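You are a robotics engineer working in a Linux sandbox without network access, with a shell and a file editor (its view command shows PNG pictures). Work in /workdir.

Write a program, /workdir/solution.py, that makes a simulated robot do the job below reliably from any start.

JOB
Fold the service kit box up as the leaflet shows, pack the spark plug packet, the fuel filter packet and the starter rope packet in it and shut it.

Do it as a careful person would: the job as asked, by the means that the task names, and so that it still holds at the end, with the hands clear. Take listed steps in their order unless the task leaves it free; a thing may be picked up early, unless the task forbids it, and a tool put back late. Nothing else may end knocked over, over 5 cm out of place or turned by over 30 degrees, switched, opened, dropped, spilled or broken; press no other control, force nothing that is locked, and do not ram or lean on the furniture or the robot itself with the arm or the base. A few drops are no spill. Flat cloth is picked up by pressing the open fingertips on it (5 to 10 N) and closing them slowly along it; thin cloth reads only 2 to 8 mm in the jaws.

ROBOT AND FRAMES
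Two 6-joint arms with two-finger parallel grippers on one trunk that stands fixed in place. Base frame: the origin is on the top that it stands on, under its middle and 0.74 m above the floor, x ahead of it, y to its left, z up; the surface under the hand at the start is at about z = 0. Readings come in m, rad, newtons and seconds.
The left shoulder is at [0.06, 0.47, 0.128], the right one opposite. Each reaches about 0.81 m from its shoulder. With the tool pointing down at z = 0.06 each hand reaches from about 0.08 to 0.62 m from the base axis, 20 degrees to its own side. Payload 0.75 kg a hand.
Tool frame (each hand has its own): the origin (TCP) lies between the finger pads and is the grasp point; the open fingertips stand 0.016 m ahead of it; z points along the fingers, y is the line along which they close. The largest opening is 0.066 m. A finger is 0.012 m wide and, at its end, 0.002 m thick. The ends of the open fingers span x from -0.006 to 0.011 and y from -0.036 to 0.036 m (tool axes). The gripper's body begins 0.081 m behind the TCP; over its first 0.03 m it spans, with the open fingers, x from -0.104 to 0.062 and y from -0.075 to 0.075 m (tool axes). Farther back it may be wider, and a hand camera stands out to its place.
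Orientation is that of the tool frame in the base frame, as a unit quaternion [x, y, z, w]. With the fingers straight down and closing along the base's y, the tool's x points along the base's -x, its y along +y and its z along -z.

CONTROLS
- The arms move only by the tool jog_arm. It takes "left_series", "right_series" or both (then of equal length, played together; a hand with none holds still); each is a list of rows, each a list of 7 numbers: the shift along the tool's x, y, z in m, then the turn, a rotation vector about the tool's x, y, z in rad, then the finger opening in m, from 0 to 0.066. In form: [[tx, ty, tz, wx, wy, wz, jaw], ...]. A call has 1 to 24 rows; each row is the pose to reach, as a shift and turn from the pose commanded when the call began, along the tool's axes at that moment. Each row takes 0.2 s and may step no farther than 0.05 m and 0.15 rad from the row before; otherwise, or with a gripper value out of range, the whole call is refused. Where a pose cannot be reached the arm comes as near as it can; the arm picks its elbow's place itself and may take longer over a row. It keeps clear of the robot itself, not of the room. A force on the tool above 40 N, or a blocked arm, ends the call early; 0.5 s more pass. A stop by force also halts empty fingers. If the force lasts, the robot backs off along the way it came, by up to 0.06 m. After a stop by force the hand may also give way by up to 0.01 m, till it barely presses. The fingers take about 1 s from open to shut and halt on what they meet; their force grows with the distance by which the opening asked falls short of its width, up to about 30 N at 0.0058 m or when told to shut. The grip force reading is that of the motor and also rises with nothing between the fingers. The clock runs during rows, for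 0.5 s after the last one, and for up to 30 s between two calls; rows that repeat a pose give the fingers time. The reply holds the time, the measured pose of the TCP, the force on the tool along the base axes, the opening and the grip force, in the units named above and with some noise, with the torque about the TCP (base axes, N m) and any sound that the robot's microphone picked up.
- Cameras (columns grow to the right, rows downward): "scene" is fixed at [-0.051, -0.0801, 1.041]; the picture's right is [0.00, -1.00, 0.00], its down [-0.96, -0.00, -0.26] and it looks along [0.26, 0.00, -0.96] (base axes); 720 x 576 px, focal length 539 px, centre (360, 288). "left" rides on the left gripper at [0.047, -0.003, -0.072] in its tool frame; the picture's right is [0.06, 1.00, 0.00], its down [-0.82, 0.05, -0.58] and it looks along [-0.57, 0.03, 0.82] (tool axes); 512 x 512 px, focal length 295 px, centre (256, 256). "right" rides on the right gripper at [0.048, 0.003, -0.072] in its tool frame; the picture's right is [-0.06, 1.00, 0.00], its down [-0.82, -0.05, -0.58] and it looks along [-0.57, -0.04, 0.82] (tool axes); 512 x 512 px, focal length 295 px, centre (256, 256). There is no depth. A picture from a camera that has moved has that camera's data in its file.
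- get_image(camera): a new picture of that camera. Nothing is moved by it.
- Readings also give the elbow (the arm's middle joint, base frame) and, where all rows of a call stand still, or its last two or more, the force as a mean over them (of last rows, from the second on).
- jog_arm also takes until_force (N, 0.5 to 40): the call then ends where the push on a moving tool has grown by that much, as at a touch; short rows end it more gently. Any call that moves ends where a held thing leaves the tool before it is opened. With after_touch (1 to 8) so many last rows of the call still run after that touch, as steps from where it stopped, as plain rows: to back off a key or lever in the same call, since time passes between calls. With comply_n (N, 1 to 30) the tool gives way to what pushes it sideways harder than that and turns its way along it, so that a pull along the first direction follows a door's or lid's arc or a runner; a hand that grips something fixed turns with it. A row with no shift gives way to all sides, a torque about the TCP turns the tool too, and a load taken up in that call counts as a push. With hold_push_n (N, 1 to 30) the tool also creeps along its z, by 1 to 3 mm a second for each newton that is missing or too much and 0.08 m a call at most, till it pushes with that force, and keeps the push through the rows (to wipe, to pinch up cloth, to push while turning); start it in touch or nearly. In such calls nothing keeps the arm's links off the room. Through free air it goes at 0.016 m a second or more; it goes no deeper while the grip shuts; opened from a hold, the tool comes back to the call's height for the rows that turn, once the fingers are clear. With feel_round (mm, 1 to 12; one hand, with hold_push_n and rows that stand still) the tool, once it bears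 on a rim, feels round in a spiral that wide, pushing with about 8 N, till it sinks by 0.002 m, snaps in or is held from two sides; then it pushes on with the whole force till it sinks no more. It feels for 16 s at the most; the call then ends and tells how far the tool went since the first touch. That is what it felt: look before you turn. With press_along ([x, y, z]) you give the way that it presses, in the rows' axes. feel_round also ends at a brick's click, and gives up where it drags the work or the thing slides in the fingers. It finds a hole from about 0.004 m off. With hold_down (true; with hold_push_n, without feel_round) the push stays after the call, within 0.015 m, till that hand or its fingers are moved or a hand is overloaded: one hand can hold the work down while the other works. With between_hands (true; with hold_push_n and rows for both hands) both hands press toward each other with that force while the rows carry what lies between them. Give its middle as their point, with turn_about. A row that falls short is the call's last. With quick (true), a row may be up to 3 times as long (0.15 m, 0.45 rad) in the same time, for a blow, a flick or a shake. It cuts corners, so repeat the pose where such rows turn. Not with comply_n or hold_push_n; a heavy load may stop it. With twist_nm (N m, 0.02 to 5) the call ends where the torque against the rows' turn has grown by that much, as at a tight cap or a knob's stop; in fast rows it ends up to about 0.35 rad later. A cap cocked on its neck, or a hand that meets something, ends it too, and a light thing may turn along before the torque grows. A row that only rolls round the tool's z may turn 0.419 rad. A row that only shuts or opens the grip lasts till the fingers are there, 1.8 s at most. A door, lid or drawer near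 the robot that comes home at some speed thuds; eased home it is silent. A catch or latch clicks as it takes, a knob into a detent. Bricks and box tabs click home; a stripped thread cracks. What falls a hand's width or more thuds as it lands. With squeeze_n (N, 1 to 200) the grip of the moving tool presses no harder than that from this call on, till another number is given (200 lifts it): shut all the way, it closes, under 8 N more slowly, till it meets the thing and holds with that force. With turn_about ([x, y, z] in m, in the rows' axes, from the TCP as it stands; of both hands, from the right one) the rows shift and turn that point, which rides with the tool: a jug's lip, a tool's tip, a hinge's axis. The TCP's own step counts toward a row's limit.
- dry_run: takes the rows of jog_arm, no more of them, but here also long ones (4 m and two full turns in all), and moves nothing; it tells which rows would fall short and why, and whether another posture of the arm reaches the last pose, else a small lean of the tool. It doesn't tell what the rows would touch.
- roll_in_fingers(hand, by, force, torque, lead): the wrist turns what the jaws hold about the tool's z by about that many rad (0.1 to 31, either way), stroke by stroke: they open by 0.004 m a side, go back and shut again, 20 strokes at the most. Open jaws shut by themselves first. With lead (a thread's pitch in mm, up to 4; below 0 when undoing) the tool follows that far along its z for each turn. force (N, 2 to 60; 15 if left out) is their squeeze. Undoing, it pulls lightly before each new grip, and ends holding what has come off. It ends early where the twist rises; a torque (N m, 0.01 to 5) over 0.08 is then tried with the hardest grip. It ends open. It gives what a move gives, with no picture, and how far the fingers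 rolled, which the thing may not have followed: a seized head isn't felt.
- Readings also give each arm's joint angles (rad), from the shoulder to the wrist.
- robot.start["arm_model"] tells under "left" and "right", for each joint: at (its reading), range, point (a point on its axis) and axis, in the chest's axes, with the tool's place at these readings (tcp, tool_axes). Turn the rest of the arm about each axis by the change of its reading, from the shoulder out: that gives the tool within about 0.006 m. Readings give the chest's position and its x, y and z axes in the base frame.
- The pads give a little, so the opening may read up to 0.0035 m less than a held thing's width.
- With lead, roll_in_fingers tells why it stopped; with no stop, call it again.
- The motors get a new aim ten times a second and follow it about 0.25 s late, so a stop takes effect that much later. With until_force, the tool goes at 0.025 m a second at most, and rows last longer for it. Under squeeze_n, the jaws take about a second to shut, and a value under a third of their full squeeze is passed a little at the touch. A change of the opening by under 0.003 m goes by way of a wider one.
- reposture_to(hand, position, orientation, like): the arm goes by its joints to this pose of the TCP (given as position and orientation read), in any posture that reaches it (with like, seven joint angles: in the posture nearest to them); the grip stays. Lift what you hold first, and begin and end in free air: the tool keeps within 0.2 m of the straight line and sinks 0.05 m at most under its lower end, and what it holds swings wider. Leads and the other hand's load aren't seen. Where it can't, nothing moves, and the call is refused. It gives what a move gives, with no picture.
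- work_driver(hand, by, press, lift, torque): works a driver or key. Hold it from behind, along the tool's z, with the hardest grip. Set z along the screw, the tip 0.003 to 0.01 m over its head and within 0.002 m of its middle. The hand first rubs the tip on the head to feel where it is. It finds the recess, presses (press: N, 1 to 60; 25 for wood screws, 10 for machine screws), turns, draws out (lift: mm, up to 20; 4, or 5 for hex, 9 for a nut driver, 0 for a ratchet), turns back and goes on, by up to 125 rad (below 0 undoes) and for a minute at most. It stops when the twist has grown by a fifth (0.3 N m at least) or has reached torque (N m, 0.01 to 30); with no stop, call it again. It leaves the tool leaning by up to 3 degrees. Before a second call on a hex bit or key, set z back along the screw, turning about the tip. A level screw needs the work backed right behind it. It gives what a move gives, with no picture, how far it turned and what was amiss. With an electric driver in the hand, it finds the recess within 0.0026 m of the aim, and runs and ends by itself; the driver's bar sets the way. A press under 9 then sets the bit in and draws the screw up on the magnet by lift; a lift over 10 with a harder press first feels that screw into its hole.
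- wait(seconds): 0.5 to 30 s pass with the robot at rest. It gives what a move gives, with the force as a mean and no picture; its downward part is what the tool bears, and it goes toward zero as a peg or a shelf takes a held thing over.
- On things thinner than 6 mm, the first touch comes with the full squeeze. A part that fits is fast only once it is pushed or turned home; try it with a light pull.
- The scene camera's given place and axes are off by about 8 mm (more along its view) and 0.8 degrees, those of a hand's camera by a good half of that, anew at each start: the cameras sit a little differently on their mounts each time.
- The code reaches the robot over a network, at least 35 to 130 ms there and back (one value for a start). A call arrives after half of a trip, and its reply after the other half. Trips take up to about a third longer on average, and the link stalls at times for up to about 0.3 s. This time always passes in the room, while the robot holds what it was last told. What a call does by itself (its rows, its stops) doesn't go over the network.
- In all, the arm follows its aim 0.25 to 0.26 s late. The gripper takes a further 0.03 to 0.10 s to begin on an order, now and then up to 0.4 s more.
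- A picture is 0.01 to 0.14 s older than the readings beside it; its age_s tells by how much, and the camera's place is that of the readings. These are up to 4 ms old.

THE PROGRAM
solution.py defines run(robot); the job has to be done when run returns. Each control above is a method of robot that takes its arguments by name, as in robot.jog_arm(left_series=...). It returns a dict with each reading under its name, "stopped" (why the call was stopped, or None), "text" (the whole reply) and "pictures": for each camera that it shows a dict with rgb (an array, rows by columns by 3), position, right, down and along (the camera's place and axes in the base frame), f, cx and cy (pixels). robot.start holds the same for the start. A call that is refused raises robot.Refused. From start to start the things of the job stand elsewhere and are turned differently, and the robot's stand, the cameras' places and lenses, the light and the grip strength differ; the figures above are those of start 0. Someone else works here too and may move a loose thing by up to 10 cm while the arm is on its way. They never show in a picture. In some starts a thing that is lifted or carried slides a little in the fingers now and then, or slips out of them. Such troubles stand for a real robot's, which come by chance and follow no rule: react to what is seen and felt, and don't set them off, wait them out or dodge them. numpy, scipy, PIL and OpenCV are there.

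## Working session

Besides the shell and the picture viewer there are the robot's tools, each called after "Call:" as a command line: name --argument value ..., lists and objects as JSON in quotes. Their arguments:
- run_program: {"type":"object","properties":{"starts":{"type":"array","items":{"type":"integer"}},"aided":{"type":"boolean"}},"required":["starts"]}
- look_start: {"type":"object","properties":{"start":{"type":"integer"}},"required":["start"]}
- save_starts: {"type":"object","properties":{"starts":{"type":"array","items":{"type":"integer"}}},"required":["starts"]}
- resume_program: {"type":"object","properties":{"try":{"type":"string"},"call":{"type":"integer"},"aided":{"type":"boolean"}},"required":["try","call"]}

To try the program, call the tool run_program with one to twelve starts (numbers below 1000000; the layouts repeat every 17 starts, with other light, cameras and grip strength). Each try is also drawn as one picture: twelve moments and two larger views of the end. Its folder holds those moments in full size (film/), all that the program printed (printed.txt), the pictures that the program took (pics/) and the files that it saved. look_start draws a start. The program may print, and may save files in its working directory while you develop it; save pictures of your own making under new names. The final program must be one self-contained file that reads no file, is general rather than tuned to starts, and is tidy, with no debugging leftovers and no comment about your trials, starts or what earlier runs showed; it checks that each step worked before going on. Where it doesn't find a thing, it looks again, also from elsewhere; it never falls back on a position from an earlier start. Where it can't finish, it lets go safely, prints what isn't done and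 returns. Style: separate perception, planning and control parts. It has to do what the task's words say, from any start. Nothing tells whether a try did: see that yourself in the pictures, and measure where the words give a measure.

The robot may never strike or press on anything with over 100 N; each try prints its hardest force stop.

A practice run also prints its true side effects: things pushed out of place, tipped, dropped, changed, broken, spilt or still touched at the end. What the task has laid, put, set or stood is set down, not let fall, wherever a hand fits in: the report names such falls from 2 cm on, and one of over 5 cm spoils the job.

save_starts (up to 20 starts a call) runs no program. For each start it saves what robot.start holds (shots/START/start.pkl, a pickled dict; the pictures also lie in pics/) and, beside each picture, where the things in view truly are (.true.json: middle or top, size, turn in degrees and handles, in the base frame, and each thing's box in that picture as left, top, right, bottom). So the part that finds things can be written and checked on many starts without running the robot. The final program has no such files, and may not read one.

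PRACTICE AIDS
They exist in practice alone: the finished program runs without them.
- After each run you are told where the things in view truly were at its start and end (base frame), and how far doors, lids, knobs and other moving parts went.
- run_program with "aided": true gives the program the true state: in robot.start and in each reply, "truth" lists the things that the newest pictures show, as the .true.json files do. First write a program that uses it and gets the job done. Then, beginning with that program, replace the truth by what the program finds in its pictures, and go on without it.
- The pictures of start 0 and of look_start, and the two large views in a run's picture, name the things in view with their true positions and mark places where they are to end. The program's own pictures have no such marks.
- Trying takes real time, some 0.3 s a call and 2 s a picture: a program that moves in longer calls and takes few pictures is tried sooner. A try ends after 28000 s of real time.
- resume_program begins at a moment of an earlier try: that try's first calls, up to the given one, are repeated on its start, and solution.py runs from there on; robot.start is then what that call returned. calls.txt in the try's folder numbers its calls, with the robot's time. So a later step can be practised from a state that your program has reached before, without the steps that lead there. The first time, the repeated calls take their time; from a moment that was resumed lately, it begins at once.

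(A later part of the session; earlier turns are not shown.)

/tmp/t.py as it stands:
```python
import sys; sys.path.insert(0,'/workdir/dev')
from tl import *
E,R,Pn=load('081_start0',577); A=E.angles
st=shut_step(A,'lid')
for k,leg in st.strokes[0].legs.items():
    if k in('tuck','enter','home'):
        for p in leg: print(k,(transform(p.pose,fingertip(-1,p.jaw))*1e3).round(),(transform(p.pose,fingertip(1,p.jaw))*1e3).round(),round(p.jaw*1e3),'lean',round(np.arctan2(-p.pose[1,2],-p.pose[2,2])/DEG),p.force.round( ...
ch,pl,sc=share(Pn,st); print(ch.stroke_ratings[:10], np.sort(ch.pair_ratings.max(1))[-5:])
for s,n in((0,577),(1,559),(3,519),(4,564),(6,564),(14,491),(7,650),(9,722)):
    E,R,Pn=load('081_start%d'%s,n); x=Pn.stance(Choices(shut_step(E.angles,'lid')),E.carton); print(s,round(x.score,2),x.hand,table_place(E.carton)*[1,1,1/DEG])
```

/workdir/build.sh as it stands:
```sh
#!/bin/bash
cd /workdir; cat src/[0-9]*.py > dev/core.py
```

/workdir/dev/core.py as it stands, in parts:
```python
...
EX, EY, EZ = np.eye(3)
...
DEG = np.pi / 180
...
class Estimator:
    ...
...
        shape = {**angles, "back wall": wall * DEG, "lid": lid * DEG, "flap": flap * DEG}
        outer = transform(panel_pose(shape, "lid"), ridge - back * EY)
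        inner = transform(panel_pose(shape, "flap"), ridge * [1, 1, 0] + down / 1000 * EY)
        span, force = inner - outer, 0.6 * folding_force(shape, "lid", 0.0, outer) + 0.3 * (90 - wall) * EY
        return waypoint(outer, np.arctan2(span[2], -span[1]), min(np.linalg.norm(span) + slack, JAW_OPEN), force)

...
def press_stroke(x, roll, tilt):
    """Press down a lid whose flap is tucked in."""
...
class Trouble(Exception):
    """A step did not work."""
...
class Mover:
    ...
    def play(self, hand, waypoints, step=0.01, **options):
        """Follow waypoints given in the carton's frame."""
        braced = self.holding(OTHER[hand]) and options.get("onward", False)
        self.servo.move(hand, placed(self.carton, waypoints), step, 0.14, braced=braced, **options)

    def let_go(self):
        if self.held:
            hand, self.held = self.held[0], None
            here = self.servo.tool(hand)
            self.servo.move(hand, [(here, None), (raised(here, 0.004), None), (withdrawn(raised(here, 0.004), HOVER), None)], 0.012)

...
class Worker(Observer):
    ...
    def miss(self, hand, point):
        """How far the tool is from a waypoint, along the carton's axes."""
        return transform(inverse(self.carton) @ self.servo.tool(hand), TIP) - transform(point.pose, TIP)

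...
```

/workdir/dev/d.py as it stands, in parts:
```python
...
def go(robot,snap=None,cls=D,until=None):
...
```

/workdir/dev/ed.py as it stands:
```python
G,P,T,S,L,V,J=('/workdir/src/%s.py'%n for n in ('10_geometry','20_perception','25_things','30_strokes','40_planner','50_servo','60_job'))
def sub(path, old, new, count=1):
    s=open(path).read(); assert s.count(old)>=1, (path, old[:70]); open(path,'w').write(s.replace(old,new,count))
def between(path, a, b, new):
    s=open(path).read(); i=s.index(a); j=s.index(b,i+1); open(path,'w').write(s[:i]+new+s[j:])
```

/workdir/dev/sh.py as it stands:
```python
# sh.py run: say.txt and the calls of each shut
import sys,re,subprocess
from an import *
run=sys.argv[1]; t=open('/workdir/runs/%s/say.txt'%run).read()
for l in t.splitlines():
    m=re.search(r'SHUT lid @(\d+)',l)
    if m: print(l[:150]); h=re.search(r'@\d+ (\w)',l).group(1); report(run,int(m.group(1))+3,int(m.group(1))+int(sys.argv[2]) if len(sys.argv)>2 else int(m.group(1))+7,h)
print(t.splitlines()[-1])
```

Call:
resume_program --try "081_start0" --call 577 --aided true

```text
start 0: the program ran to its end; ended at 1512 s after 72 calls; force stops 0; side effects: none; picture: runs/086_start0/film.png
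truly, at the start (base frame, m): service kit box middle [0.088, -0.216, 0.002], turned -149.0 degrees; spark plug packet middle [0.183, 0.001, 0.01], turned -55.0 degrees; service kit box inside top [0.089, -0.217, 0.003], turned -149.0 degrees; fuel filter packet middle [0.273, -0.101, 0.01], turned 14.0 degrees; starter rope packet middle [0.484, 0.134, 0.009], turned -99.0 degrees; service kit box left front ear middle [0.145, -0.078, 0.002], turned to -0.0 degrees (shut 90.0, open 0.0); service kit box left side middle [0.191, -0.153, 0.002], turned to 0.0 degrees (shut 90.0, open 0.0); service kit box lid flap middle [0.214, -0.421, 0.002], turned to 0.0 degrees (shut 90.0, open 0.0); service kit box left lid wing middle [0.269, -0.302, 0.002], turned to 0.0 degrees (shut 90.0, open 0.0); service kit box lid middle [0.174, -0.357, 0.002], turned to -0.0 degrees (shut 90.0, open 0.0); service kit box left back ear middle [0.235, -0.225, 0.002], turned to 0.0 degrees (shut 90.0, open 0.0); box leaflet middle [0.521, -0.185, 0.133], turned -80.0 degrees; service kit box back wall middle [0.133, -0.288, 0.002], turned to -0.0 degrees (shut 90.0, open 0.0); service kit box front wall middle [0.044, -0.143, 0.002], turned to -0.0 degrees (shut 90.0, open 0.0); service kit box wall top middle [0.03, -0.12, 0.002], turned to -0.0 degrees (shut 90.0, open 0.0); service kit box inner wall middle [0.016, -0.097, 0.002], turned to -0.0 degrees (shut 90.0, open 0.0)
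truly, at the end (base frame, m): service kit box middle [0.31, 0.137, 0.002], turned 34.0 degrees; spark plug packet middle [0.26, 0.109, 0.013], turned -57.0 degrees; service kit box inside top [0.309, 0.139, 0.003], turned 34.0 degrees; fuel filter packet middle [0.346, 0.168, 0.013], turned 124.0 degrees; starter rope packet middle [0.301, 0.141, 0.012], turned -56.0 degrees; service kit box lid flap middle [0.267, 0.202, 0.159], turned to 57.3 degrees (shut 90.0, open 0.0); service kit box left lid wing middle [0.19, 0.149, 0.096], turned to 87.7 degrees (shut 90.0, open 0.0); service kit box lid middle [0.258, 0.215, 0.093], turned to 42.7 degrees (shut 90.0, open 0.0); service kit box wall top middle [0.342, 0.088, 0.048], turned to 94.4 degrees (shut 90.0, open 0.0); service kit box left side middle [0.229, 0.084, 0.025], turned to 89.7 degrees (shut 90.0, open 0.0); service kit box left back ear middle [0.219, 0.147, 0.025], turned to 88.8 degrees (shut 90.0, open 0.0); service kit box inner wall middle [0.34, 0.092, 0.025], turned to 84.7 degrees (shut 90.0, open 0.0); service kit box front wall middle [0.344, 0.086, 0.025], turned to 89.4 degrees (shut 90.0, open 0.0); service kit box back wall middle [0.267, 0.202, 0.019], turned to 47.3 degrees (shut 90.0, open 0.0); service kit box right lid wing middle [0.345, 0.252, 0.096], turned to 87.9 degrees (shut 90.0, open 0.0); red spray tip middle [0.13, 0.3, 0.008], turned -83.0 degrees
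truly, parts that move: service kit box left front ear turns from 90 (shut) to 0 (open) degrees: -0 at the start, -0 to 90.8 on the way, 89.6 at the end; service kit box left side turns from 90 (shut) to 0 (open) degrees: 0 at the start, 0 to 89.7 on the way, 89.7 at the end; service kit box lid flap turns from 90 (shut) to 0 (open) degrees: 0 at the start, 0 to 102.5 on the way, 57.3 at the end; service kit box left lid wing turns from 90 (shut) to 0 (open) degrees: 0 at the start, 0 to 90.2 on the way, 87.7 at the end; service kit box lid turns from 90 (shut) to 0 (open) degrees: -0 at the start, -0.1 to 76.2 on the way, 42.7 at the end; service kit box left back ear turns from 90 (shut) to 0 (open) degrees: 0 at the start, 0 to 90.1 on the way, 88.8 at the end; service kit box back wall turns from 90 (shut) to 0 (open) degrees: -0 at the start, -0 to 90.6 on the way, 47.3 at the end; service kit box front wall turns from 90 (shut) to 0 (open) degrees: -0 at the start, -0 to 90.5 on the way, 89.4 at the end
649 t1511 c19 SHUT lid @628 l 0.37/0.00 (4) -> BW46 lid44 flap56 e[ 2.  1. -0.]
```

Call:
resume_program --try "081_start6" --call 564 --aided true

```text
start 6: the program ran to its end; ended at 1633 s after 128 calls; force stops 0; side effects: none; picture: runs/087_start6/film.png
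truly, at the start (base frame, m): service kit box middle [0.194, -0.173, 0.002], turned 145.0 degrees; spark plug packet middle [0.295, 0.129, 0.01], turned -70.0 degrees; service kit box inside top [0.193, -0.174, 0.003], turned 145.0 degrees; fuel filter packet middle [0.094, 0.074, 0.01], turned -139.0 degrees; starter rope packet middle [0.344, 0.038, 0.009], turned -102.0 degrees; service kit box left front ear middle [0.343, -0.171, 0.002], turned to -0.0 degrees (shut 90.0, open 0.0); service kit box left side middle [0.292, -0.242, 0.002], turned to 0.0 degrees (shut 90.0, open 0.0); service kit box front wall middle [0.243, -0.103, 0.002], turned to -0.0 degrees (shut 90.0, open 0.0); service kit box wall top middle [0.259, -0.081, 0.002], turned to -0.0 degrees (shut 90.0, open 0.0); service kit box inner wall middle [0.274, -0.06, 0.002], turned to -0.0 degrees (shut 90.0, open 0.0); service kit box left back ear middle [0.243, -0.311, 0.002], turned to 0.0 degrees (shut 90.0, open 0.0); service kit box back wall middle [0.145, -0.242, 0.002], turned to -0.0 degrees (shut 90.0, open 0.0); box leaflet middle [0.571, -0.111, 0.133], turned -82.0 degrees; service kit box right front ear middle [0.146, -0.032, 0.002], turned to -0.0 degrees (shut 90.0, open 0.0); service kit box right side middle [0.096, -0.103, 0.002], turned to 0.0 degrees (shut 90.0, open 0.0); service kit box left lid wing middle [0.186, -0.373, 0.002], turned to 0.0 degrees (shut 90.0, open 0.0)
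truly, at the end (base frame, m): service kit box middle [0.251, -0.217, 0.002], turned 146.0 degrees; spark plug packet middle [0.293, -0.256, 0.013], turned 56.0 degrees; service kit box inside top [0.25, -0.218, 0.003], turned 146.0 degrees; fuel filter packet middle [0.212, -0.194, 0.013], turned 57.0 degrees; starter rope packet middle [0.252, -0.227, 0.012], turned 57.0 degrees; service kit box right side middle [0.171, -0.163, 0.025], turned to 90.1 degrees (shut 90.0, open 0.0); service kit box right lid wing middle [0.171, -0.169, 0.03], turned to 87.9 degrees (shut 90.0, open 0.0); service kit box right front ear middle [0.228, -0.131, 0.025], turned to 89.6 degrees (shut 90.0, open 0.0); service kit box left lid wing middle [0.325, -0.272, 0.03], turned to 87.9 degrees (shut 90.0, open 0.0); service kit box left side middle [0.331, -0.27, 0.025], turned to 89.6 degrees (shut 90.0, open 0.0); service kit box left front ear middle [0.339, -0.206, 0.025], turned to 89.6 degrees (shut 90.0, open 0.0); service kit box left back ear middle [0.277, -0.304, 0.025], turned to 89.4 degrees (shut 90.0, open 0.0); service kit box wall top middle [0.283, -0.168, 0.049], turned to 91.0 degrees (shut 90.0, open 0.0); service kit box lid middle [0.247, -0.223, 0.048], turned to 93.5 degrees (shut 90.0, open 0.0); service kit box right back ear middle [0.16, -0.226, 0.025], turned to 89.4 degrees (shut 90.0, open 0.0); service kit box lid flap middle [0.279, -0.175, 0.028], turned to 86.1 degrees (shut 90.0, open 0.0)
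truly, parts that move: service kit box left front ear turns from 90 (shut) to 0 (open) degrees: -0 at the start, -0 to 89.6 on the way, 89.6 at the end; service kit box left side turns from 90 (shut) to 0 (open) degrees: 0 at the start, 0 to 89.6 on the way, 89.6 at the end; service kit box front wall turns from 90 (shut) to 0 (open) degrees: -0 at the start, -0 to 89.6 on the way, 89.4 at the end; service kit box wall top turns from 90 (shut) to 0 (open) degrees: -0 at the start, -0 to 91 on the way, 91 at the end; service kit box inner wall turns from 90 (shut) to 0 (open) degrees: -0 at the start, -0 to 90.9 on the way, 88.2 at the end; service kit box left back ear turns from 90 (shut) to 0 (open) degrees: 0 at the start, 0 to 89.4 on the way, 89.4 at the end; service kit box back wall turns from 90 (shut) to 0 (open) degrees: -0 at the start, -0 to 90.5 on the way, 87.3 at the end; service kit box right front ear turns from 90 (shut) to 0 (open) degrees: -0 at the start, -0 to 89.6 on the way, 89.6 at the end
692 t1632 c46 SHUT lid @681 r 0.67/0.00 (2) -> BW85 lid95 flap84 e[-0.  0. -0.]
```

```bash
cd /workdir/dev && python3 sh.py 086_start0 14; python3 sh.py 087_start6 9
```

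```text
618 t1435 c13 SHUT lid @585 l 0.49/0.03 (9) -> WT94 BW47 lid42 flap57 e[2. 1. 1.]
588 l8 [-24.  -5. 105.][-24. -67. 127.] F[  1. -14.   1.] box[-2. -1. -0.]  lid50  
589 l8 [-25.  -6. 101.][-25. -42.  86.] F[  1. -17.   1.] box[-2. -1. -0.]  flap94 lid65 BW83  
590 l9 [-25. -21.  80.][-25. -55.  61.] F[ -2.  13. -17.] box[-2. -1. -0.]  flap82 lid76 BW85  
591 l7 [-25.  -6.  96.][-25. -43.  79.] F[-2. 27. -3.] box[-3. -0. -0.]  flap95 lid67 BW83 RW90  
592 l9 [-26. -19.  80.][-26. -52.  61.] F[ -3.  16. -22.] box[-4.  0. -0.]  flap87 lid75 BW86  
593 l7 [-26.  -7.  96.][-26. -40.  80.] F[-0. 25. -2.] box[-4.  1.  1.]  flap100 lid68 BW84  
594 l9 [-26. -20.  79.][-26. -48.  63.] F[ -2.   8. -18.] box[-4.  2.  1.]  flap92 LW88 lid76 BW85  
595 l7 [-27.  -7.  96.][-27. -38.  82.] F[-0. 27. -4.] box[-4.  2.  1.]  flap102 lid67 BW83  
596 l2 [-26.  -0.  98.][-26. -43.  79.] F[-2. 19. -1.] box[-4.  2.  1.]  flap94  
597 l4 [-27. -12. 132.][-27. -55. 112.] F[  1. -25.   6.] box[-4.  2.  1.]  flap59 lid57 BW74  
598 l5 [-27. -12. 177.][-28. -55. 158.] F[  2. -28.   8.] box[-4.  2.  1.]  lid42 BW47  
599 l0 [-27. -12. 177.][-28. -55. 158.] F[  1. -25.   7.] box[-4.  2.  1.]    
649 t1511 c19 SHUT lid @628 l 0.37/0.00 (4) -> BW46 lid44 flap56 e[ 2.  1. -0.]
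631 l8 [ -1. -41.  88.][ -1.  -5. 103.] F[  1. -18.   2.] box[-3. -0. -1.]  flap93 lid63  
632 l9 [ -2. -55.  61.][ -1. -21.  80.] F[ -1.   6. -16.] box[-3. -0. -1.]  flap81 lid76 RW88 BW85  
633 l7 [ -2. -43.  79.][-2. -7. 95.] F[-1. 26. -3.] box[-4.  2.  0.]  flap92 lid68 BW83  
634 l9 [ -2. -51.  63.][ -2. -20.  80.] F[ -3.  20. -20.] box[-4.  2.  0.]  flap81 lid76 BW85  
635 l7 [ -3. -40.  81.][-3. -7. 96.] F[-0. 27. -2.] box[-5.  3.  1.]  flap94 lid68 BW83  
636 l9 [ -1. -48.  64.][ -1. -19.  80.] F[ -1.   8. -21.] box[-5.  3.  1.]  flap88 lid76 BW85  
637 l7 [ -2. -39.  82.][-2. -8. 96.] F[-2. 26. -2.] box[-5.  4.  2.]  flap94 lid68  
638 l2 [ -2. -45.  80.][-2. -2. 99.] F[-1. 19. -0.] box[-5.  4.  2.]  flap80 lid71  
639 l4 [ -2. -58. 113.][ -2. -15. 133.] F[  1. -13.   1.] box[-6.  4.  2.]  flap58 lid57  
640 l5 [ -2. -58. 155.][ -2. -15. 174.] F[  2. -25.   9.] box[-6.  4.  2.]  lid43 BW47  
641 l0 [ -2. -58. 155.][ -2. -15. 175.] F[  2. -21.   8.] box[-5.  4.  2.]    
642 l10 [ 23.  30. 205.][ 58.  87. 205.] F[-6. 16. -6.] box[-5.  4.  2.]    
649 t1511 c19 SHUT lid @628 l 0.37/0.00 (4) -> BW46 lid44 flap56 e[ 2.  1. -0.]
607 t1430 c10 SHUT lid @572 r 0.60/0.10 (10) -> BW34(~40) lid-0(45) flap48(58) e[-4.  5. -8.]
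575 r8 [ -8. -67. 130.][ -0.  -5. 108.] F[ -5. -12.  -1.] box[-1. -3.  1.]  lid49  
576 r8 [  4. -35.  95.][  0.  -6. 106.] F[ 8. 18. -5.] box[-1. -3.  1.]  flap102 lid63 WT90 IW89 in row 8 (right hand): the held  
577 r1 [  3. -30.  99.][  0.  -6. 108.] F[-6. -9.  1.] box[-1. -2.  1.]  flap107  
578 r9 [  4. -45.  72.][  1. -21.  84.] F[ 0.  8. -8.] box[-1. -2.  1.]  flap101 lid75 RW88  
579 r7 [  5. -32.  97.][  2.  -7. 108.] F[ 4. 14. -0.] box[ 2.  4. -2.]  flap93 lid64  
580 r9 [  4. -41.  72.][  0. -20.  83.] F[  2.  10. -11.] box[ 3.  5. -3.]  flap91 lid76  
581 r7 [  4. -27.  98.][  1.  -4. 108.] F[ 7. 19. -1.] box[ 8. 12. -8.]  flap75 lid66  
631 t1484 c19 SHUT lid @572 r 0.60/0.10 (12) -> BW34(46) lid-0(44) flap48(58) e[-2. -0. -1.]
575 r8 [ -8. -67. 130.][ -0.  -5. 108.] F[ -5. -12.  -1.] box[-1. -3.  1.]  lid49  
576 r8 [  4. -35.  95.][  0.  -6. 106.] F[ 8. 18. -5.] box[-1. -3.  1.]  flap102 lid63 WT90 IW89 in row 8 (right hand): the held  
577 r1 [  3. -30.  99.][  0.  -6. 108.] F[-6. -9.  1.] box[-1. -2.  1.]  flap107  
578 r9 [  4. -45.  72.][  1. -21.  84.] F[ 0.  8. -8.] box[-1. -2.  1.]  flap101 lid75 RW88  
579 r7 [  5. -32.  97.][  2.  -7. 108.] F[ 4. 14. -0.] box[ 2.  4. -2.]  flap93 lid64  
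580 r9 [  4. -41.  72.][  0. -20.  83.] F[  2.  10. -11.] box[ 3.  5. -3.]  flap91 lid76  
581 r7 [  4. -27.  98.][  1.  -4. 108.] F[ 7. 19. -1.] box[ 8. 12. -8.]  flap75 lid66  
650 t1529 c27 SHUT lid @572 r 0.60/0.10 (9) -> BW34(48) lid-0(44) flap48(57) e[-0.  0. -0.]
575 r8 [ -8. -67. 130.][ -0.  -5. 108.] F[ -5. -12.  -1.] box[-1. -3.  1.]  lid49  
576 r8 [  4. -35.  95.][  0.  -6. 106.] F[ 8. 18. -5.] box[-1. -3.  1.]  flap102 lid63 WT90 IW89 in row 8 (right hand): the held  
577 r1 [  3. -30.  99.][  0.  -6. 108.] F[-6. -9.  1.] box[-1. -2.  1.]  flap107  
578 r9 [  4. -45.  72.][  1. -21.  84.] F[ 0.  8. -8.] box[-1. -2.  1.]  flap101 lid75 RW88  
579 r7 [  5. -32.  97.][  2.  -7. 108.] F[ 4. 14. -0.] box[ 2.  4. -2.]  flap93 lid64  
580 r9 [  4. -41.  72.][  0. -20.  83.] F[  2.  10. -11.] box[ 3.  5. -3.]  flap91 lid76  
581 r7 [  4. -27.  98.][  1.  -4. 108.] F[ 7. 19. -1.] box[ 8. 12. -8.]  flap75 lid66  
669 t1573 c36 SHUT lid @572 r 0.60/0.10 (9) -> BW47 lid45 flap54(57) e[-1. -0.  1.]
575 r8 [ -8. -67. 130.][ -0.  -5. 108.] F[ -5. -12.  -1.] box[-1. -3.  1.]  lid49  
576 r8 [  4. -35.  95.][  0.  -6. 106.] F[ 8. 18. -5.] box[-1. -3.  1.]  flap102 lid63 WT90 IW89 in row 8 (right hand): the held  
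577 r1 [  3. -30.  99.][  0.  -6. 108.] F[-6. -9.  1.] box[-1. -2.  1.]  flap107  
578 r9 [  4. -45.  72.][  1. -21.  84.] F[ 0.  8. -8.] box[-1. -2.  1.]  flap101 lid75 RW88  
579 r7 [  5. -32.  97.][  2.  -7. 108.] F[ 4. 14. -0.] box[ 2.  4. -2.]  flap93 lid64  
580 r9 [  4. -41.  72.][  0. -20.  83.] F[  2.  10. -11.] box[ 3.  5. -3.]  flap91 lid76  
581 r7 [  4. -27.  98.][  1.  -4. 108.] F[ 7. 19. -1.] box[ 8. 12. -8.]  flap75 lid66  
673 t1585 c40 SHUT lid @572 r 0.60/0.10 (2) -> BW47 lid45 flap56 e[-2. -1. -0.]
575 r8 [ -8. -67. 130.][ -0.  -5. 108.] F[ -5. -12.  -1.] box[-1. -3.  1.]  lid49  
576 r8 [  4. -35.  95.][  0.  -6. 106.] F[ 8. 18. -5.] box[-1. -3.  1.]  flap102 lid63 WT90 IW89 in row 8 (right hand): the held  
577 r1 [  3. -30.  99.][  0.  -6. 108.] F[-6. -9.  1.] box[-1. -2.  1.]  flap107  
578 r9 [  4. -45.  72.][  1. -21.  84.] F[ 0.  8. -8.] box[-1. -2.  1.]  flap101 lid75 RW88  
579 r7 [  5. -32.  97.][  2.  -7. 108.] F[ 4. 14. -0.] box[ 2.  4. -2.]  flap93 lid64  
580 r9 [  4. -41.  72.][  0. -20.  83.] F[  2.  10. -11.] box[ 3.  5. -3.]  flap91 lid76  
581 r7 [  4. -27.  98.][  1.  -4. 108.] F[ 7. 19. -1.] box[ 8. 12. -8.]  flap75 lid66  
692 t1632 c46 SHUT lid @681 r 0.67/0.00 (2) -> BW85 lid95 flap84 e[-0.  0. -0.]
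684 r8 [ -2. -34.  91.][ -2.  -7. 102.] F[-0. -4. -4.] box[-0. -2.  0.]  flap108  
685 r9 [ -1. -45.  59.][ -1. -23.  71.] F[ 1.  6. -8.] box[-1. -1. -1.]  lid80 LW88 BW86  
686 r0 [ -0. -44.  56.][ -0. -21.  69.] F[ 0.  4. -5.] box[ 4.  5. -4.]  flap93 lid82  
687 r6 [ -1. -70.  48.][ -1. -24.  49.] F[-0. 13. -0.] box[ 3.  1. -4.]  flap87 lid93 BW88  
688 r11 [ -2. -82. 141.][ -2. -16. 141.] F[0. 1. 8.] box[ 3.  1. -4.]    
689 r3 [  1. -30. 158.][  1.  36. 158.] F[ 1. 12. -1.] box[ 3.  1. -4.]    
692 t1632 c46 SHUT lid @681 r 0.67/0.00 (2) -> BW85 lid95 flap84 e[-0.  0. -0.]
```

```bash
cd /workdir && cat > /tmp/e.py <<'EOF'
import sys; sys.path.insert(0,'dev')
from ed import *
between(S,'''    def straddling(''','''        shape = {**angles, "back wall": wall * DEG, "lid": lid''','''    def straddling(wall, lid, flap, down, slack=-0.006):
        """One fingertip on the lid, and one on the flap, down mm from the ridge; the pads give a little, and slip a little."""
''')
between(S,'''            "tuck": [straddling(88 - 4''','''            "leave": [down, Way''','''            "tuck": [straddling(88 - 4 * min(2 * t, 1), 52 + 7 * t, rest + t * (110 - rest), 26, -0.006 * t) for t in np.linspace(0, 1, 5)],
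            "enter": [straddling(86, 62, 110, 26), straddling(87.5, 67, 110, 25.5), straddling(88, 72, 110, 25), straddling(88, 77, 106, 21)],
            "home": [straddling(88, 80, 98, 14, -0.001), straddling(88, 84, 90, 7, 0.008), down._replace(force=-4 * EZ)],
''')
between(S,'''def pinched(''','''def press_stroke(''','')
between(J,'''        for tighter in (0''','''    # ---- sliding the carton''','''        if not self.sink(hand, legs["enter"], (5, 8, 11), 0.0015):
            raise Trouble("the flap has come down on the front wall")
        self.let_go()
        self._press_home(hand, legs)

    def _press_home(self, hand, legs):
        self.sink(hand, legs["home"], (7, 10, 13, 16, 19), 0.001)
        self.play(hand, legs["leave"], onward=True)

    def sink(self, hand, waypoints, pushes, tolerance):
        """Follow the waypoints, then push down harder and harder; tells whether the tool gets as low as the last of them."""
        last = waypoints[-1]
        self.play(hand, waypoints, 0.005, onward=True)
        for push in pushes:
            if self.miss(hand, last)[2] > tolerance:
                self.play(hand, [last._replace(force=-push * EZ)] * 2, onward=True)
        return self.miss(hand, last)[2] <= tolerance

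''')
EOF
python3 /tmp/e.py && ./build.sh && python3 /tmp/t.py | tail -22 && cat > solution.py <<'EOF'
import sys; sys.path.insert(0,'/workdir/dev')
from d import *
SN=[('081_start%d'%s,n) for s,n in((0,577),(6,564))]
def run(robot): go(robot,SN,until=lambda s:s.tries[shut_step,'lid']>=2)
EOF
sed -i 's/    if m: print/    if m and m.group(1) not in seen: seen.add(m.group(1)); print/; s/^run=sys/seen=set(); run=sys/' dev/sh.py
```

```text
tuck [  0.  -1. 107.] [  0. -49. 119.] 49 lean 13 [ 0.  -1.  -1.7]
tuck [  0.   1. 107.] [  0. -44. 112.] 45 lean 6 [ 0.  -0.4 -1.7]
tuck [  0.   3. 107.] [  0. -38. 106.] 40 lean -1 [ 0.   0.2 -1.7]
tuck [  0.   1. 106.] [  0. -33.  99.] 34 lean -11 [ 0.   0.3 -1.7]
tuck [  0.  -1. 104.] [  0. -27.  95.] 28 lean -20 [ 0.   0.3 -1.8]
enter [ 0. -7. 98.] [  0. -32.  86.] 28 lean -25 [ 0.  -0.1 -1.9]
enter [  0. -13.  90.] [  0. -37.  76.] 28 lean -31 [ 0.  -0.3 -2. ]
enter [  0. -17.  83.] [  0. -40.  67.] 27 lean -36 [ 0.  -0.3 -2.1]
enter [  0. -20.  75.] [  0. -42.  61.] 26 lean -33 [ 0.  -0.1 -2.2]
home [  0. -21.  71.] [  0. -49.  59.] 30 lean -23 [ 0.   0.  -2.2]
home [  0. -23.  64.] [  0. -59.  56.] 37 lean -13 [ 0.   0.2 -2.3]
home [  0. -25.  51.] [  0. -70.  51.] 45 lean 0 [-0. -0. -4.]
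 shut lid share 0.23 0.00 [0.57, 0.57, 0.57, 0.57, 0.57, 0.57] 2s
[ 0.65  1.79 -1.03  0.39 -1.22  0.65 -1.03  1.79 -1.22  0.39] [1.5  1.5  1.5  1.51 1.51]
0 -1 None [ 0.32  0.14 30.26]
1 -1 None [  0.28  -0.05 138.56]
3 -1 None [ 0.32  0.14 29.82]
4 -1 None [ 0.32  0.14 30.14]
6 0.57 right [  0.28  -0.18 170.14]
14 -1 None [ 0.24  0.06 40.38]
7 0.33 left [ 0.3   0.14 20.77]
9 0.14 left [ 0.3   0.14 30.37]
```

Call:
resume_program --try "081_start0" --call 577 --aided true

```text
start 0: the program ran to its end; ended at 1427 s after 43 calls; force stops 0; side effects: none; picture: runs/088_start0/film.png
truly, at the start (base frame, m): service kit box middle [0.088, -0.216, 0.002], turned -149.0 degrees; spark plug packet middle [0.183, 0.001, 0.01], turned -55.0 degrees; service kit box inside top [0.089, -0.217, 0.003], turned -149.0 degrees; fuel filter packet middle [0.273, -0.101, 0.01], turned 14.0 degrees; starter rope packet middle [0.484, 0.134, 0.009], turned -99.0 degrees; service kit box left front ear middle [0.145, -0.078, 0.002], turned to -0.0 degrees (shut 90.0, open 0.0); service kit box left side middle [0.191, -0.153, 0.002], turned to 0.0 degrees (shut 90.0, open 0.0); service kit box lid flap middle [0.214, -0.421, 0.002], turned to 0.0 degrees (shut 90.0, open 0.0); service kit box left lid wing middle [0.269, -0.302, 0.002], turned to 0.0 degrees (shut 90.0, open 0.0); service kit box lid middle [0.174, -0.357, 0.002], turned to -0.0 degrees (shut 90.0, open 0.0); service kit box left back ear middle [0.235, -0.225, 0.002], turned to 0.0 degrees (shut 90.0, open 0.0); box leaflet middle [0.521, -0.185, 0.133], turned -80.0 degrees; service kit box back wall middle [0.133, -0.288, 0.002], turned to -0.0 degrees (shut 90.0, open 0.0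); service kit box front wall middle [0.044, -0.143, 0.002], turned to -0.0 degrees (shut 90.0, open 0.0); service kit box wall top middle [0.03, -0.12, 0.002], turned to -0.0 degrees (shut 90.0, open 0.0); service kit box inner wall middle [0.016, -0.097, 0.002], turned to -0.0 degrees (shut 90.0, open 0.0)
truly, at the end (base frame, m): service kit box inside top [0.282, 0.102, 0.003], turned -41.0 degrees; yellow spray tip middle [0.17, 0.38, 0.008], turned -95.0 degrees; red spray tip middle [0.13, 0.3, 0.008], turned -83.0 degrees; service kit box left lid wing middle [0.215, 0.166, 0.029], turned to 88.3 degrees (shut 90.0, open 0.0); service kit box left side middle [0.209, 0.165, 0.025], turned to 89.8 degrees (shut 90.0, open 0.0); service kit box back wall middle [0.323, 0.148, 0.025], turned to 87.4 degrees (shut 90.0, open 0.0); service kit box lid middle [0.286, 0.106, 0.047], turned to 94.3 degrees (shut 90.0, open 0.0); box leaflet middle [0.521, -0.185, 0.133], turned -80.0 degrees; service kit box wall top middle [0.243, 0.057, 0.048], turned to 93.3 degrees (shut 90.0, open 0.0); service kit box lid flap middle [0.248, 0.063, 0.026], turned to 85.3 degrees (shut 90.0, open 0.0); service kit box inner wall middle [0.245, 0.06, 0.025], turned to 85.8 degrees (shut 90.0, open 0.0); service kit box front wall middle [0.241, 0.055, 0.025], turned to 89.4 degrees (shut 90.0, open 0.0)
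truly, parts that move: service kit box left front ear turns from 90 (shut) to 0 (open) degrees: -0 at the start, -0 to 89.6 on the way, 89.6 at the end; service kit box left side turns from 90 (shut) to 0 (open) degrees: 0 at the start, 0 to 89.8 on the way, 89.8 at the end; service kit box lid flap turns from 90 (shut) to 0 (open) degrees: 0 at the start, 0 to 104.4 on the way, 85.3 at the end; service kit box left lid wing turns from 90 (shut) to 0 (open) degrees: 0 at the start, 0 to 90.2 on the way, 88.3 at the end; service kit box lid turns from 90 (shut) to 0 (open) degrees: -0 at the start, -0.1 to 94.3 on the way, 94.3 at the end; service kit box left back ear turns from 90 (shut) to 0 (open) degrees: 0 at the start, 0 to 90 on the way, 89.4 at the end; service kit box back wall turns from 90 (shut) to 0 (open) degrees: -0 at the start, -0 to 90.5 on the way, 87.4 at the end; service kit box front wall turns from 90 (shut) to 0 (open) degrees: -0 at the start, -0 to 90.1 on the way, 89.4 at the end
The box is folded, packed and shut.
```

Call:
resume_program --try "081_start6" --call 564 --aided true

```text
start 6: the program ran to its end; ended at 1402 s after 29 calls; force stops 0; side effects: none; picture: runs/089_start6/film.png
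truly, at the start (base frame, m): service kit box middle [0.194, -0.173, 0.002], turned 145.0 degrees; spark plug packet middle [0.295, 0.129, 0.01], turned -70.0 degrees; service kit box inside top [0.193, -0.174, 0.003], turned 145.0 degrees; fuel filter packet middle [0.094, 0.074, 0.01], turned -139.0 degrees; starter rope packet middle [0.344, 0.038, 0.009], turned -102.0 degrees; service kit box left front ear middle [0.343, -0.171, 0.002], turned to -0.0 degrees (shut 90.0, open 0.0); service kit box left side middle [0.292, -0.242, 0.002], turned to 0.0 degrees (shut 90.0, open 0.0); service kit box front wall middle [0.243, -0.103, 0.002], turned to -0.0 degrees (shut 90.0, open 0.0); service kit box wall top middle [0.259, -0.081, 0.002], turned to -0.0 degrees (shut 90.0, open 0.0); service kit box inner wall middle [0.274, -0.06, 0.002], turned to -0.0 degrees (shut 90.0, open 0.0); service kit box left back ear middle [0.243, -0.311, 0.002], turned to 0.0 degrees (shut 90.0, open 0.0); service kit box back wall middle [0.145, -0.242, 0.002], turned to -0.0 degrees (shut 90.0, open 0.0); box leaflet middle [0.571, -0.111, 0.133], turned -82.0 degrees; service kit box right front ear middle [0.146, -0.032, 0.002], turned to -0.0 degrees (shut 90.0, open 0.0); service kit box right side middle [0.096, -0.103, 0.002], turned to 0.0 degrees (shut 90.0, open 0.0); service kit box left lid wing middle [0.186, -0.373, 0.002], turned to 0.0 degrees (shut 90.0, open 0.0)
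truly, at the end (base frame, m): service kit box middle [0.28, -0.183, 0.002], turned 170.0 degrees; spark plug packet middle [0.334, -0.202, 0.013], turned 79.0 degrees; service kit box inside top [0.279, -0.185, 0.003], turned 170.0 degrees; fuel filter packet middle [0.235, -0.176, 0.013], turned 80.0 degrees; starter rope packet middle [0.285, -0.191, 0.012], turned 80.0 degrees; yellow spray tip middle [0.22, 0.43, 0.008], turned -95.0 degrees; red spray tip middle [0.18, 0.35, 0.008], turned -83.0 degrees; service kit box back wall middle [0.268, -0.245, 0.025], turned to 87.2 degrees (shut 90.0, open 0.0); service kit box left back ear middle [0.338, -0.253, 0.025], turned to 89.4 degrees (shut 90.0, open 0.0); service kit box right back ear middle [0.2, -0.228, 0.025], turned to 89.4 degrees (shut 90.0, open 0.0); service kit box lid middle [0.278, -0.19, 0.049], turned to 92.4 degrees (shut 90.0, open 0.0); service kit box left lid wing middle [0.37, -0.204, 0.032], turned to 87.9 degrees (shut 90.0, open 0.0); service kit box left side middle [0.375, -0.2, 0.025], turned to 89.5 degrees (shut 90.0, open 0.0); service kit box right lid wing middle [0.188, -0.171, 0.032], turned to 88.2 degrees (shut 90.0, open 0.0); service kit box right side middle [0.185, -0.166, 0.025], turned to 90.2 degrees (shut 90.0, open 0.0); service kit box wall top middle [0.29, -0.126, 0.049], turned to 90.1 degrees (shut 90.0, open 0.0)
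truly, parts that move: service kit box left front ear turns from 90 (shut) to 0 (open) degrees: -0 at the start, -0 to 90.8 on the way, 89.6 at the end; service kit box left side turns from 90 (shut) to 0 (open) degrees: 0 at the start, 0 to 89.5 on the way, 89.5 at the end; service kit box front wall turns from 90 (shut) to 0 (open) degrees: -0 at the start, -0 to 90.6 on the way, 89.4 at the end; service kit box wall top turns from 90 (shut) to 0 (open) degrees: -0 at the start, -0 to 90.1 on the way, 90.1 at the end; service kit box inner wall turns from 90 (shut) to 0 (open) degrees: -0 at the start, -0 to 90.9 on the way, 89 at the end; service kit box left back ear turns from 90 (shut) to 0 (open) degrees: 0 at the start, 0 to 89.4 on the way, 89.4 at the end; service kit box back wall turns from 90 (shut) to 0 (open) degrees: -0 at the start, -0 to 90.5 on the way, 87.2 at the end; service kit box right front ear turns from 90 (shut) to 0 (open) degrees: -0 at the start, -0 to 90 on the way, 89.6 at the end
The box is folded, packed and shut.
```

```bash
cd /workdir/dev && python3 sh.py 088_start0 9; python3 sh.py 089_start6 9
```

```text
619 t1420 c10 SHUT lid @599 l 0.57/0.03 (3) -> BW88 lid94 flap86 e[ 3.  1. -0.]
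602 l8 [-24.  -4. 105.][-24. -66. 127.] F[-3. -1. -6.] box[-2. -3.  0.]  lid49 RBE90  
603 l8 [-25.  -5. 106.][-25. -31.  97.] F[10. -4. -2.] box[-2. -3.  0.]  flap104 lid62 BW81  
604 l10 [-27. -23.  77.][-27. -45.  63.] F[ 8. -6.  3.] box[-0.  1. -2.]  flap93 lid78 RW88 LW88 BW86 in row 10 (left hand): the held  
605 l1 [-26. -23.  78.][-26. -45.  64.] F[-6.  8.  4.] box[-0.  1. -2.]    
606 l2 [-26. -22.  78.][-26. -44.  64.] F[ 4. -2. -5.] box[-0.  1. -2.]    
607 l2 [-26. -22.  75.][-26. -45.  61.] F[ 6. -1. -5.] box[-0.  1. -2.]    
608 l0 [-26. -22.  75.][-26. -45.  61.] F[ 5. -2. -4.] box[ 1.  2. -2.]    
The box is folded, packed and shut.
591 t1393 c6 SHUT lid @572 r 0.57/0.00 (4) -> BW84(87) lid95(92) flap84(87) RFE88 e[-1.  1. -1.]
575 r8 [ -1. -66. 129.][ -0.  -4. 106.] F[ -4. -12.  -0.] box[-1. -2.  1.]  lid49  
576 r8 [  0. -30.  98.][  1.  -3. 108.] F[ -5. -10.  -2.] box[-1. -2.  1.]  flap105 lid61  
577 r10 [  1. -45.  63.][  1. -22.  78.] F[ 5. 19. -2.] box[-1. -2.  1.]  flap107 lid77 RW88  
578 r2 [  1. -44.  59.][  1. -21.  73.] F[-1.  4. -5.] box[ 0.  1. -0.]  flap105 lid79  
579 r0 [  0. -43.  58.][  1. -21.  72.] F[ 0.  6. -2.] box[-0.  5. -0.]  flap93 LW88 in row 6 (right hand): the held  
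580 r0 [  0. -43.  57.][  1. -21.  72.] F[ 1.  5. -2.] box[-0.  5. -0.]    
581 r6 [ -1. -69.  54.][ -1. -23.  54.] F[ 6. 14. -1.] box[-1.  3. -0.]  flap89 lid90  
The box is folded, packed and shut.
```

```bash
cd /workdir && cat dev/ts3.py && ls runs/087_start6/c*.jpg | sed 's/.*\///' | tr '\n' ' ' && cat runs/087_start6/say.txt | cut -c1-120 | grep -v SHUT | head -20 && sed -n 1,441p src/20_perception.py | awk '/^def scan_folds/,/^class Fit|^Fit/' | head -90
```

```text
# ts3.py run n n .. : redo one measure
from ts2 import *
run=glob.glob('/workdir/runs/%s*'%sys.argv[1])[0]; S=[]; E=None
for n in map(int,sys.argv[2:]):
    view,E1,d=loadw(run+'/w%03d.pkl'%n); E=E or E1; sc=d['scans']; t=time.time()
    r=E.fit_carton(view,sc); S.append((view,E.carton_eye(view,r.state))); folds,clear=scan_folds(S,E.angles,sc); E.expect_folds(folds,.06)
    print(n,'%.2f'%r.share,clear,{k:round(v/DEG) for k,v in folds.items()},'%.1fs'%(time.time()-t))
print(E.confirm([v for v,_ in S],sc),*['%s%.0f(%.0f)+-%.1f'%(SHORT(k),E.angles[k]/DEG,d['truth'][k]['now'],E.doubt(k)/DEG) for k in sc])
c567_left.jpg c572_right.jpg c590_right.jpg c592_right.jpg c593_scene.jpg c595_right.jpg c598_right.jpg c599_scene.jpg c601_right.jpg c603_right.jpg c604_scene.jpg c607_right.jpg c609_right.jpg c612_right.jpg c613_scene.jpg c615_right.jpg c618_right.jpg c619_scene.jpg c625_right.jpg c627_right.jpg c628_scene.jpg c631_right.jpg c633_right.jpg c635_right.jpg c636_scene.jpg c638_right.jpg c641_right.jpg c642_scene.jpg c644_right.jpg c647_right.jpg c648_scene.jpg c650_right.jpg c652_right.jpg c654_right.jpg c655_scene.jpg c657_right.jpg c659_right.jpg c660_scene.jpg c663_right.jpg c665_right.jpg c666_scene.jpg c669_right.jpg c671_right.jpg c673_right.jpg c676_left.jpg c681_right.jpg c690_right.jpg c692_right.jpg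    [576] STOP in row 8 (right hand): the held thing left the tool;
Trying again, as the flap comes down on the front wall.
Trying again, as the pictures do not show how the back wall stands.
Trying again, as the pictures do not show how the back wall stands.
Trying again, as the pictures do not show how the back wall stands.
Trying again, as the pictures do not show how the back wall stands.
def scan_folds(sightings, angles, scans):
    """The folds that lay the edges of some panels best on those in the pictures, and whether they stand out from all others.
    sightings are views with the cameras' poses in the carton's frame; scans gives each panel's range, parents first.
    A beam search that ignores what is hidden is followed by a closer look at its best finds. Tucked-in lids, whose cut edges
    are all hidden, only take part in that."""
    def votes_for(folds):
        shape, votes = Shape(dict(zip(PANELS, folds))), np.zeros(len(PANELS))
        for view, eye in sightings:
            edges = shape.edges(view, eye)
            votes += np.bincount(edges.panels, view.edge_votes(edges.pixels, edges.normals, 3) * edges.weights, len(PANELS))
            if "lid" in scans:      # it cannot be where the packets show
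                face = view.project(eye, transform(shape.poses[NUMBERS["lid"]], lifted(FACE_POINTS["lid"], 0.0)))
                votes[NUMBERS["lid"]] -= 15 * (view.votes(view.colours["starter rope"] | view.colours["fuel filter"], face) > 0).sum()
        return votes

    beam, scores = np.array([[angles[name] for name in PANELS]]), np.zeros(1)
    for name, (low, high) in scans.items():
        grid = np.arange(low, high, {"back wall": 1, "lid": 1, "wall top": 14}.get(name, 1.5) * DEG)
        beam, scores = np.repeat(beam, len(grid), 0), np.repeat(scores, len(grid))
        beam[:, NUMBERS[name]] = np.resize(grid, len(beam))
        own = family(name).difference(*(family(other) for other in scans if other in family(name) - {name}))
        for (view, eye), part in itertools.product(sightings, own):
            scores += np.concatenate([Shape.support(view, eye, folds, part) for folds in np.array_split(beam, 1 + len(beam) // 2000)])
        if name == "lid":
            scores[lid_slope(dict(zip(PANELS, beam.T))) < 20 * DEG] = -np.inf
        beam, scores = (column[np.argsort(-scores)[:500]] for column in (beam, scores))
    guesses = [tucked(wall * DEG, slope * DEG) for wall in (86, 88, 90) for slope in np.arange(-4, 21, 1.5)]
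    guesses = [guess for guess in guesses if all(name in scans and fold < scans[name][1] for name, fold in guess.items())]
    beam = np.vstack([[{**angles, **guess}[name] for name in PANELS] for guess in guesses] + [beam])
    corners = np.concatenate([panel_pose(dict(zip(PANELS, beam.T)), name) @ lifted(lifted(PANELS[name].outline, 0.0), 1.0).T for name in scans], -1)
    finds = list(range(len(guesses) + 1))
    for k in range(len(beam)):
        if len(finds) < 60 + len(guesses) and np.abs(corners[finds] - corners[k]).max((1, 2)).min() > 0.0025:
            finds.append(k)
    votes, moving = np.array([votes_for(beam[k]) for k in finds]), CARRIES[[NUMBERS[name] for name in scans]].any(0)
    votes = votes.sum(1) - votes[:, ~moving].sum(1).max()      # it counts against a find that it would hide edges that are seen
    best = finds[votes.argmax()]
    rival = np.where(np.linalg.norm(corners[finds] - corners[best], axis=1).max(1) > 0.01, votes, 0).max()
    return {name: beam[best, NUMBERS[name]] for name in scans}, 0.9 * votes.max() > rival + 10


def _finger_edges():
    """Outline of the open fingertips in the tool frame, running so that the picture's normals point away from them."""
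    lines = [((8.5, 33, 15.5), (-1.5, 33, 15.5)), ((-2, 33, 13), (-6.8, 33, -14)), ((13.2, 43.6, -8.3), (8.7, 35, 14.3))]
    return along_segments([np.array(line[::-s]) * [1e-3, s * 1e-3, 1e-3] for s in (-1, 1) for line in lines], 0.001)


class Fit(namedtuple("Fit", "state covariance matched share")):
```

```bash
cd /workdir && sed -n 1,441p src/20_perception.py | awk '/^Fit = |^class Fit/,0'
```

```text
class Fit(namedtuple("Fit", "state covariance matched share")):
    """A proposed estimate, and the number and share of edge points that bear it out."""

    @property
    def good(self):
        return self.matched > 35 and self.share > 0.5


class Estimator:
    """Kalman filter over the arms' joint offsets, the cameras' mounting errors, and the carton's place and fold angles."""

    OFFSETS = {"left": slice(0, 6), "right": slice(12, 18)}
    MOUNT = {"left": slice(6, 12), "right": slice(18, 24), "scene": slice(24, 30)}
    CARTON, FOLDS = slice(30, 33), slice(33, 33 + len(PANELS))
    PICTURE_NOISE = np.r_[[0.0006] * 3, [0.0025] * 3] ** 2
    FINGER_EDGES = _finger_edges()

    def __init__(self):
        arm = [0.015, 0.012, 0.012, 0.04, 0.04, 0.04, 0.004, 0.004, 0.006, 0.007, 0.007, 0.007]
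        self.covariance = np.diag(np.array(arm + arm + [0.008, 0.008, 0.016, 0.012, 0.012, 0.012, 1, 1, 1] + [0.001] * len(PANELS)) ** 2)
        self.state = np.zeros(len(self.covariance))

    @property
    def carton(self):
        return table_pose(*self.state[self.CARTON])

    @property
    def angles(self):
        return self._angles(self.state)

    def _angles(self, state):
        return dict(zip(PANELS, state[self.FOLDS]))

    def doubt(self, name):
        """Standard deviation of a fold."""
        parts = [self.FOLDS.start + NUMBERS[part] for part in folded(name, 0)]
        return np.sqrt(self.covariance[np.ix_(parts, parts)].sum())

    def offsets(self, hand):
        return self.state[self.OFFSETS[hand]]

    def corrected(self, hand, joints, read_pose, state=None):
        """True pose of something on the hand whose pose is read as read_pose."""
        offsets = (self.state if state is None else state)[self.OFFSETS[hand]]
        return forward(hand, joints + offsets) @ inverse(forward(hand, joints)) @ read_pose

    def eye(self, view, state=None):
        """True pose of the view's camera in the base frame."""
        state = self.state if state is None else state
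        eye = view.given @ nudge(state[self.MOUNT[view.camera]])
        return eye if view.camera == "scene" else self.corrected(view.camera, view.joints, eye, state)

    def carton_eye(self, view, state):
        return inverse(table_pose(*state[self.CARTON])) @ self.eye(view, state)

    # ---- what is known without looking ----

    def _assume(self, indices, values, spreads):
        self.state[indices] = values
        self.covariance[indices, :] = self.covariance[:, indices] = 0
        self.covariance[indices, indices] = np.square(spreads)

    def place_carton(self, place, shift, turn):
        """Take a new guess at the carton's place, that uncertain and unrelated to all else."""
        self._assume(np.r_[self.CARTON], place, [shift, shift, turn])

    def expect_folds(self, angles, spread):
        for name, angle in angles.items():
            self._assume(self.FOLDS.start + NUMBERS[name], angle, spread)

    def blur_front(self):
        """The two creases on top of the front wall lie so close together that only their sum is well known."""
        parts, way = [self.FOLDS.start + NUMBERS[name] for name in FRONT], 0.4 * np.array([-0.14, 1, -0.86])
        self.covariance[np.ix_(parts, parts)] += np.outer(way, way)

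    def loosen(self, shift, turn, fold=0.0):
        """The carton may have moved by about so much; a crease that has been bent may have, too."""
        folds = fold * np.where(np.abs(self.state[self.FOLDS]) > 2 * DEG, 1, 0.3) * (np.arange(len(PANELS)) > 0)
        self.covariance[30:, 30:] += np.diag(np.r_[shift, shift, turn, folds] ** 2)

    # ---- what the pictures tell ----

    def _eye_jacobian(self, predict, view, state):
        eye, H = predict(view, state), np.zeros((6, len(state)))
        for k in np.r_[self.OFFSETS.get(view.camera, slice(0, 0)), self.MOUNT[view.camera], self.CARTON]:
            H[:, k] = pose_step(eye, predict(view, state + 1e-5 * (np.arange(len(state)) == k))) / 1e-5
        return H

    def _aligned(self, view, predict, points, telling, score):
        """The state that best lays a model on the picture, by a narrowing random search over what is uncertain of the camera's pose.
        score rates many tries at the pixels of points, given their blur; telling are those that the search is laid out for."""
        eye, draw, size = predict(view, self.state), np.random.default_rng(0), len(self.state)
        root = np.linalg.cholesky(self.covariance + 1e-12 * np.eye(size))
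        eye_moves = self._eye_jacobian(predict, view, self.state) @ root
        ways = np.linalg.svd((view.pose_jacobian(eye, telling) @ eye_moves).reshape(-1, size), full_matrices=False)[2][:6]
        moves, pixels = view.pose_jacobian(eye, points) @ eye_moves @ ways.T, view.project(eye, points)
        best, scatter = np.zeros(6), np.eye(6) * 2.0
        for _ in range(8):
            tries = np.vstack([best, draw.multivariate_normal(best, scatter, 400)])
            shifts = np.einsum("nij,kj->kni", moves, tries, optimize=True)
            blur = np.sqrt(np.median(shifts.var(0).sum(-1)))
            elite = tries[np.argsort((tries ** 2).sum(1) - score(pixels + shifts, blur))[:30]]
            best, scatter = elite[0], np.cov(elite.T) + 0.05 * scatter
            if blur < 2:
                break
        return self.state + root @ ways.T @ best

    def _refined(self, view, state, predict, edges_of):
        """Iterated Kalman update from the distances between the model's edges and the picture's, which has a small error
        of its own in the camera's pose."""
        n, jacobian = len(state), self._eye_jacobian(predict, view, state)
        x, mean, prior = np.r_[state, np.zeros(6)], np.r_[self.state, np.zeros(6)], np.diag(np.r_[np.zeros(n), 1 / self.PICTURE_NOISE])
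        prior[:n, :n] = np.linalg.inv(self.covariance)
        for reach in (6, 4, 3, 3, 2.5, 2.5):
            eye = predict(view, x[:n]) @ nudge(x[n:])
            edges, levers = edges_of(eye, x[:n])
            if not len(edges.points):
                return Fit(self.state, self.covariance, 0, 0)
            misses, clearness = view.find_steps(edges.pixels, edges.normals, reach)
            own = np.einsum("ni,nij->nj", edges.normals, view.pose_jacobian(eye, edges.points))
            J = np.hstack([own @ jacobian, own])
            J[:, self.FOLDS] = -np.einsum("nj,nkj->nk", own[:, :3], levers @ eye[:3, :3])
            found = edges.weights * np.clip(clearness / 0.05 - 0.8, 0, 1)
            weights = 0.15 * found / (max(0.6, reach / 3) ** 2 + misses ** 2)
            information = prior + J.T @ (J * weights[:, None])
            x = x + np.linalg.solve(information, prior @ (mean - x) + J.T @ (weights * misses))
        matched = found @ (np.abs(misses) < 1)
        return Fit(x[:n], np.linalg.inv(information)[:n, :n], matched, matched / (edges.weights.sum() + 1))

    def fit_fingers(self, view):
        """What the outline of the open fingertips tells of a hand camera's mounting."""
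        def predict(view, state):
            return inverse(view.tool) @ view.given @ nudge(state[self.MOUNT[view.camera]])

        def edges_of(eye, state):
            edges = projected(view, eye, *self.FINGER_EDGES, np.zeros(len(self.FINGER_EDGES[0])))
            return edges, np.zeros((len(edges.points), len(PANELS), 3))

        def score(pixels, blur):
            outside, inside = (light[view.cells(pixels + side * np.clip(blur / 2, 2.5, 9) * edges.normals)[:2]] for side in (1, -1))
            return np.clip((outside - inside) / 0.35, -1, 1).sum(-1)

        edges, light = edges_of(predict(view, self.state), None)[0], np.minimum(view.logarithms(1.0)[0], np.log(130))
        return self._refined(view, self._aligned(view, predict, edges.points, edges.points, score), predict, edges_of)

    def fit_carton(self, view, unknown=()):
        """What the view would make of the estimate, going by all panels but the unknown ones and those that hang on them."""
        def edges_of(eye, state):
            shape = Shape(self._angles(state))
            edges = shape.edges(view, eye, set(PANELS).difference(*map(family, unknown)))
            return edges, shape.levers(edges)

        def score(pixels, blur):
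            return (view.edge_votes(pixels[:, :len(steady.points)], steady.normals, max(2.0, 0.3 * blur)) @ steady.weights
                    + 0.5 * view.votes(view.card, pixels[:, len(steady.points):]) @ signs)

        eye = self.carton_eye(view, self.state)
        steady, (probes, signs) = edges_of(eye, self.state)[0], Shape(self.angles).probes(eye)
        inside = view.shows(view.project(eye, probes), -40)
        steady = chosen(steady, slice(None, None, 1 + len(steady.points) // 250))
        probes, signs = (column[inside][::1 + inside.sum() // 350] for column in (probes, signs))
        state = self.state if len(steady.points) < 12 else self._aligned(
            view, self.carton_eye, np.vstack([steady.points, probes]), steady.points, score)
        return self._refined(view, state, self.carton_eye, edges_of)

    def confirm(self, views, names):
        """Take over what the views tell, if two or more of them bear out the estimate and fix the folds of these panels."""
        trial, good = copy.deepcopy(self), 0
        for view in views:
            fit = trial.fit_carton(view)
            if fit.good:
                trial.accept(fit)
                good += 1
        sure = good >= 2 and all(trial.doubt(name) < 2 * DEG for name in names if name != "wall top")
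        if sure:
            self.accept(trial)
        return sure

    def sensitivity(self, view, tool, name):
        """By how many pixels, all told, a panel's edges would move with its fold, were the view's camera riding on the pose tool."""
        eye, shape = inverse(self.carton) @ tool @ inverse(view.tool) @ view.given, Shape(self.angles)
        edges = shape.edges(view, eye, {name})
        moves = np.einsum("nij,nj->ni", view.pose_jacobian(eye, edges.points)[..., :3], shape.levers(edges)[:, NUMBERS[name]] @ eye[:3, :3])
        return np.sqrt(edges.weights @ (moves * edges.normals).sum(1) ** 2)

    def accept(self, fit):
        self.state, self.covariance = fit.state, (fit.covariance + fit.covariance.T) / 2
```

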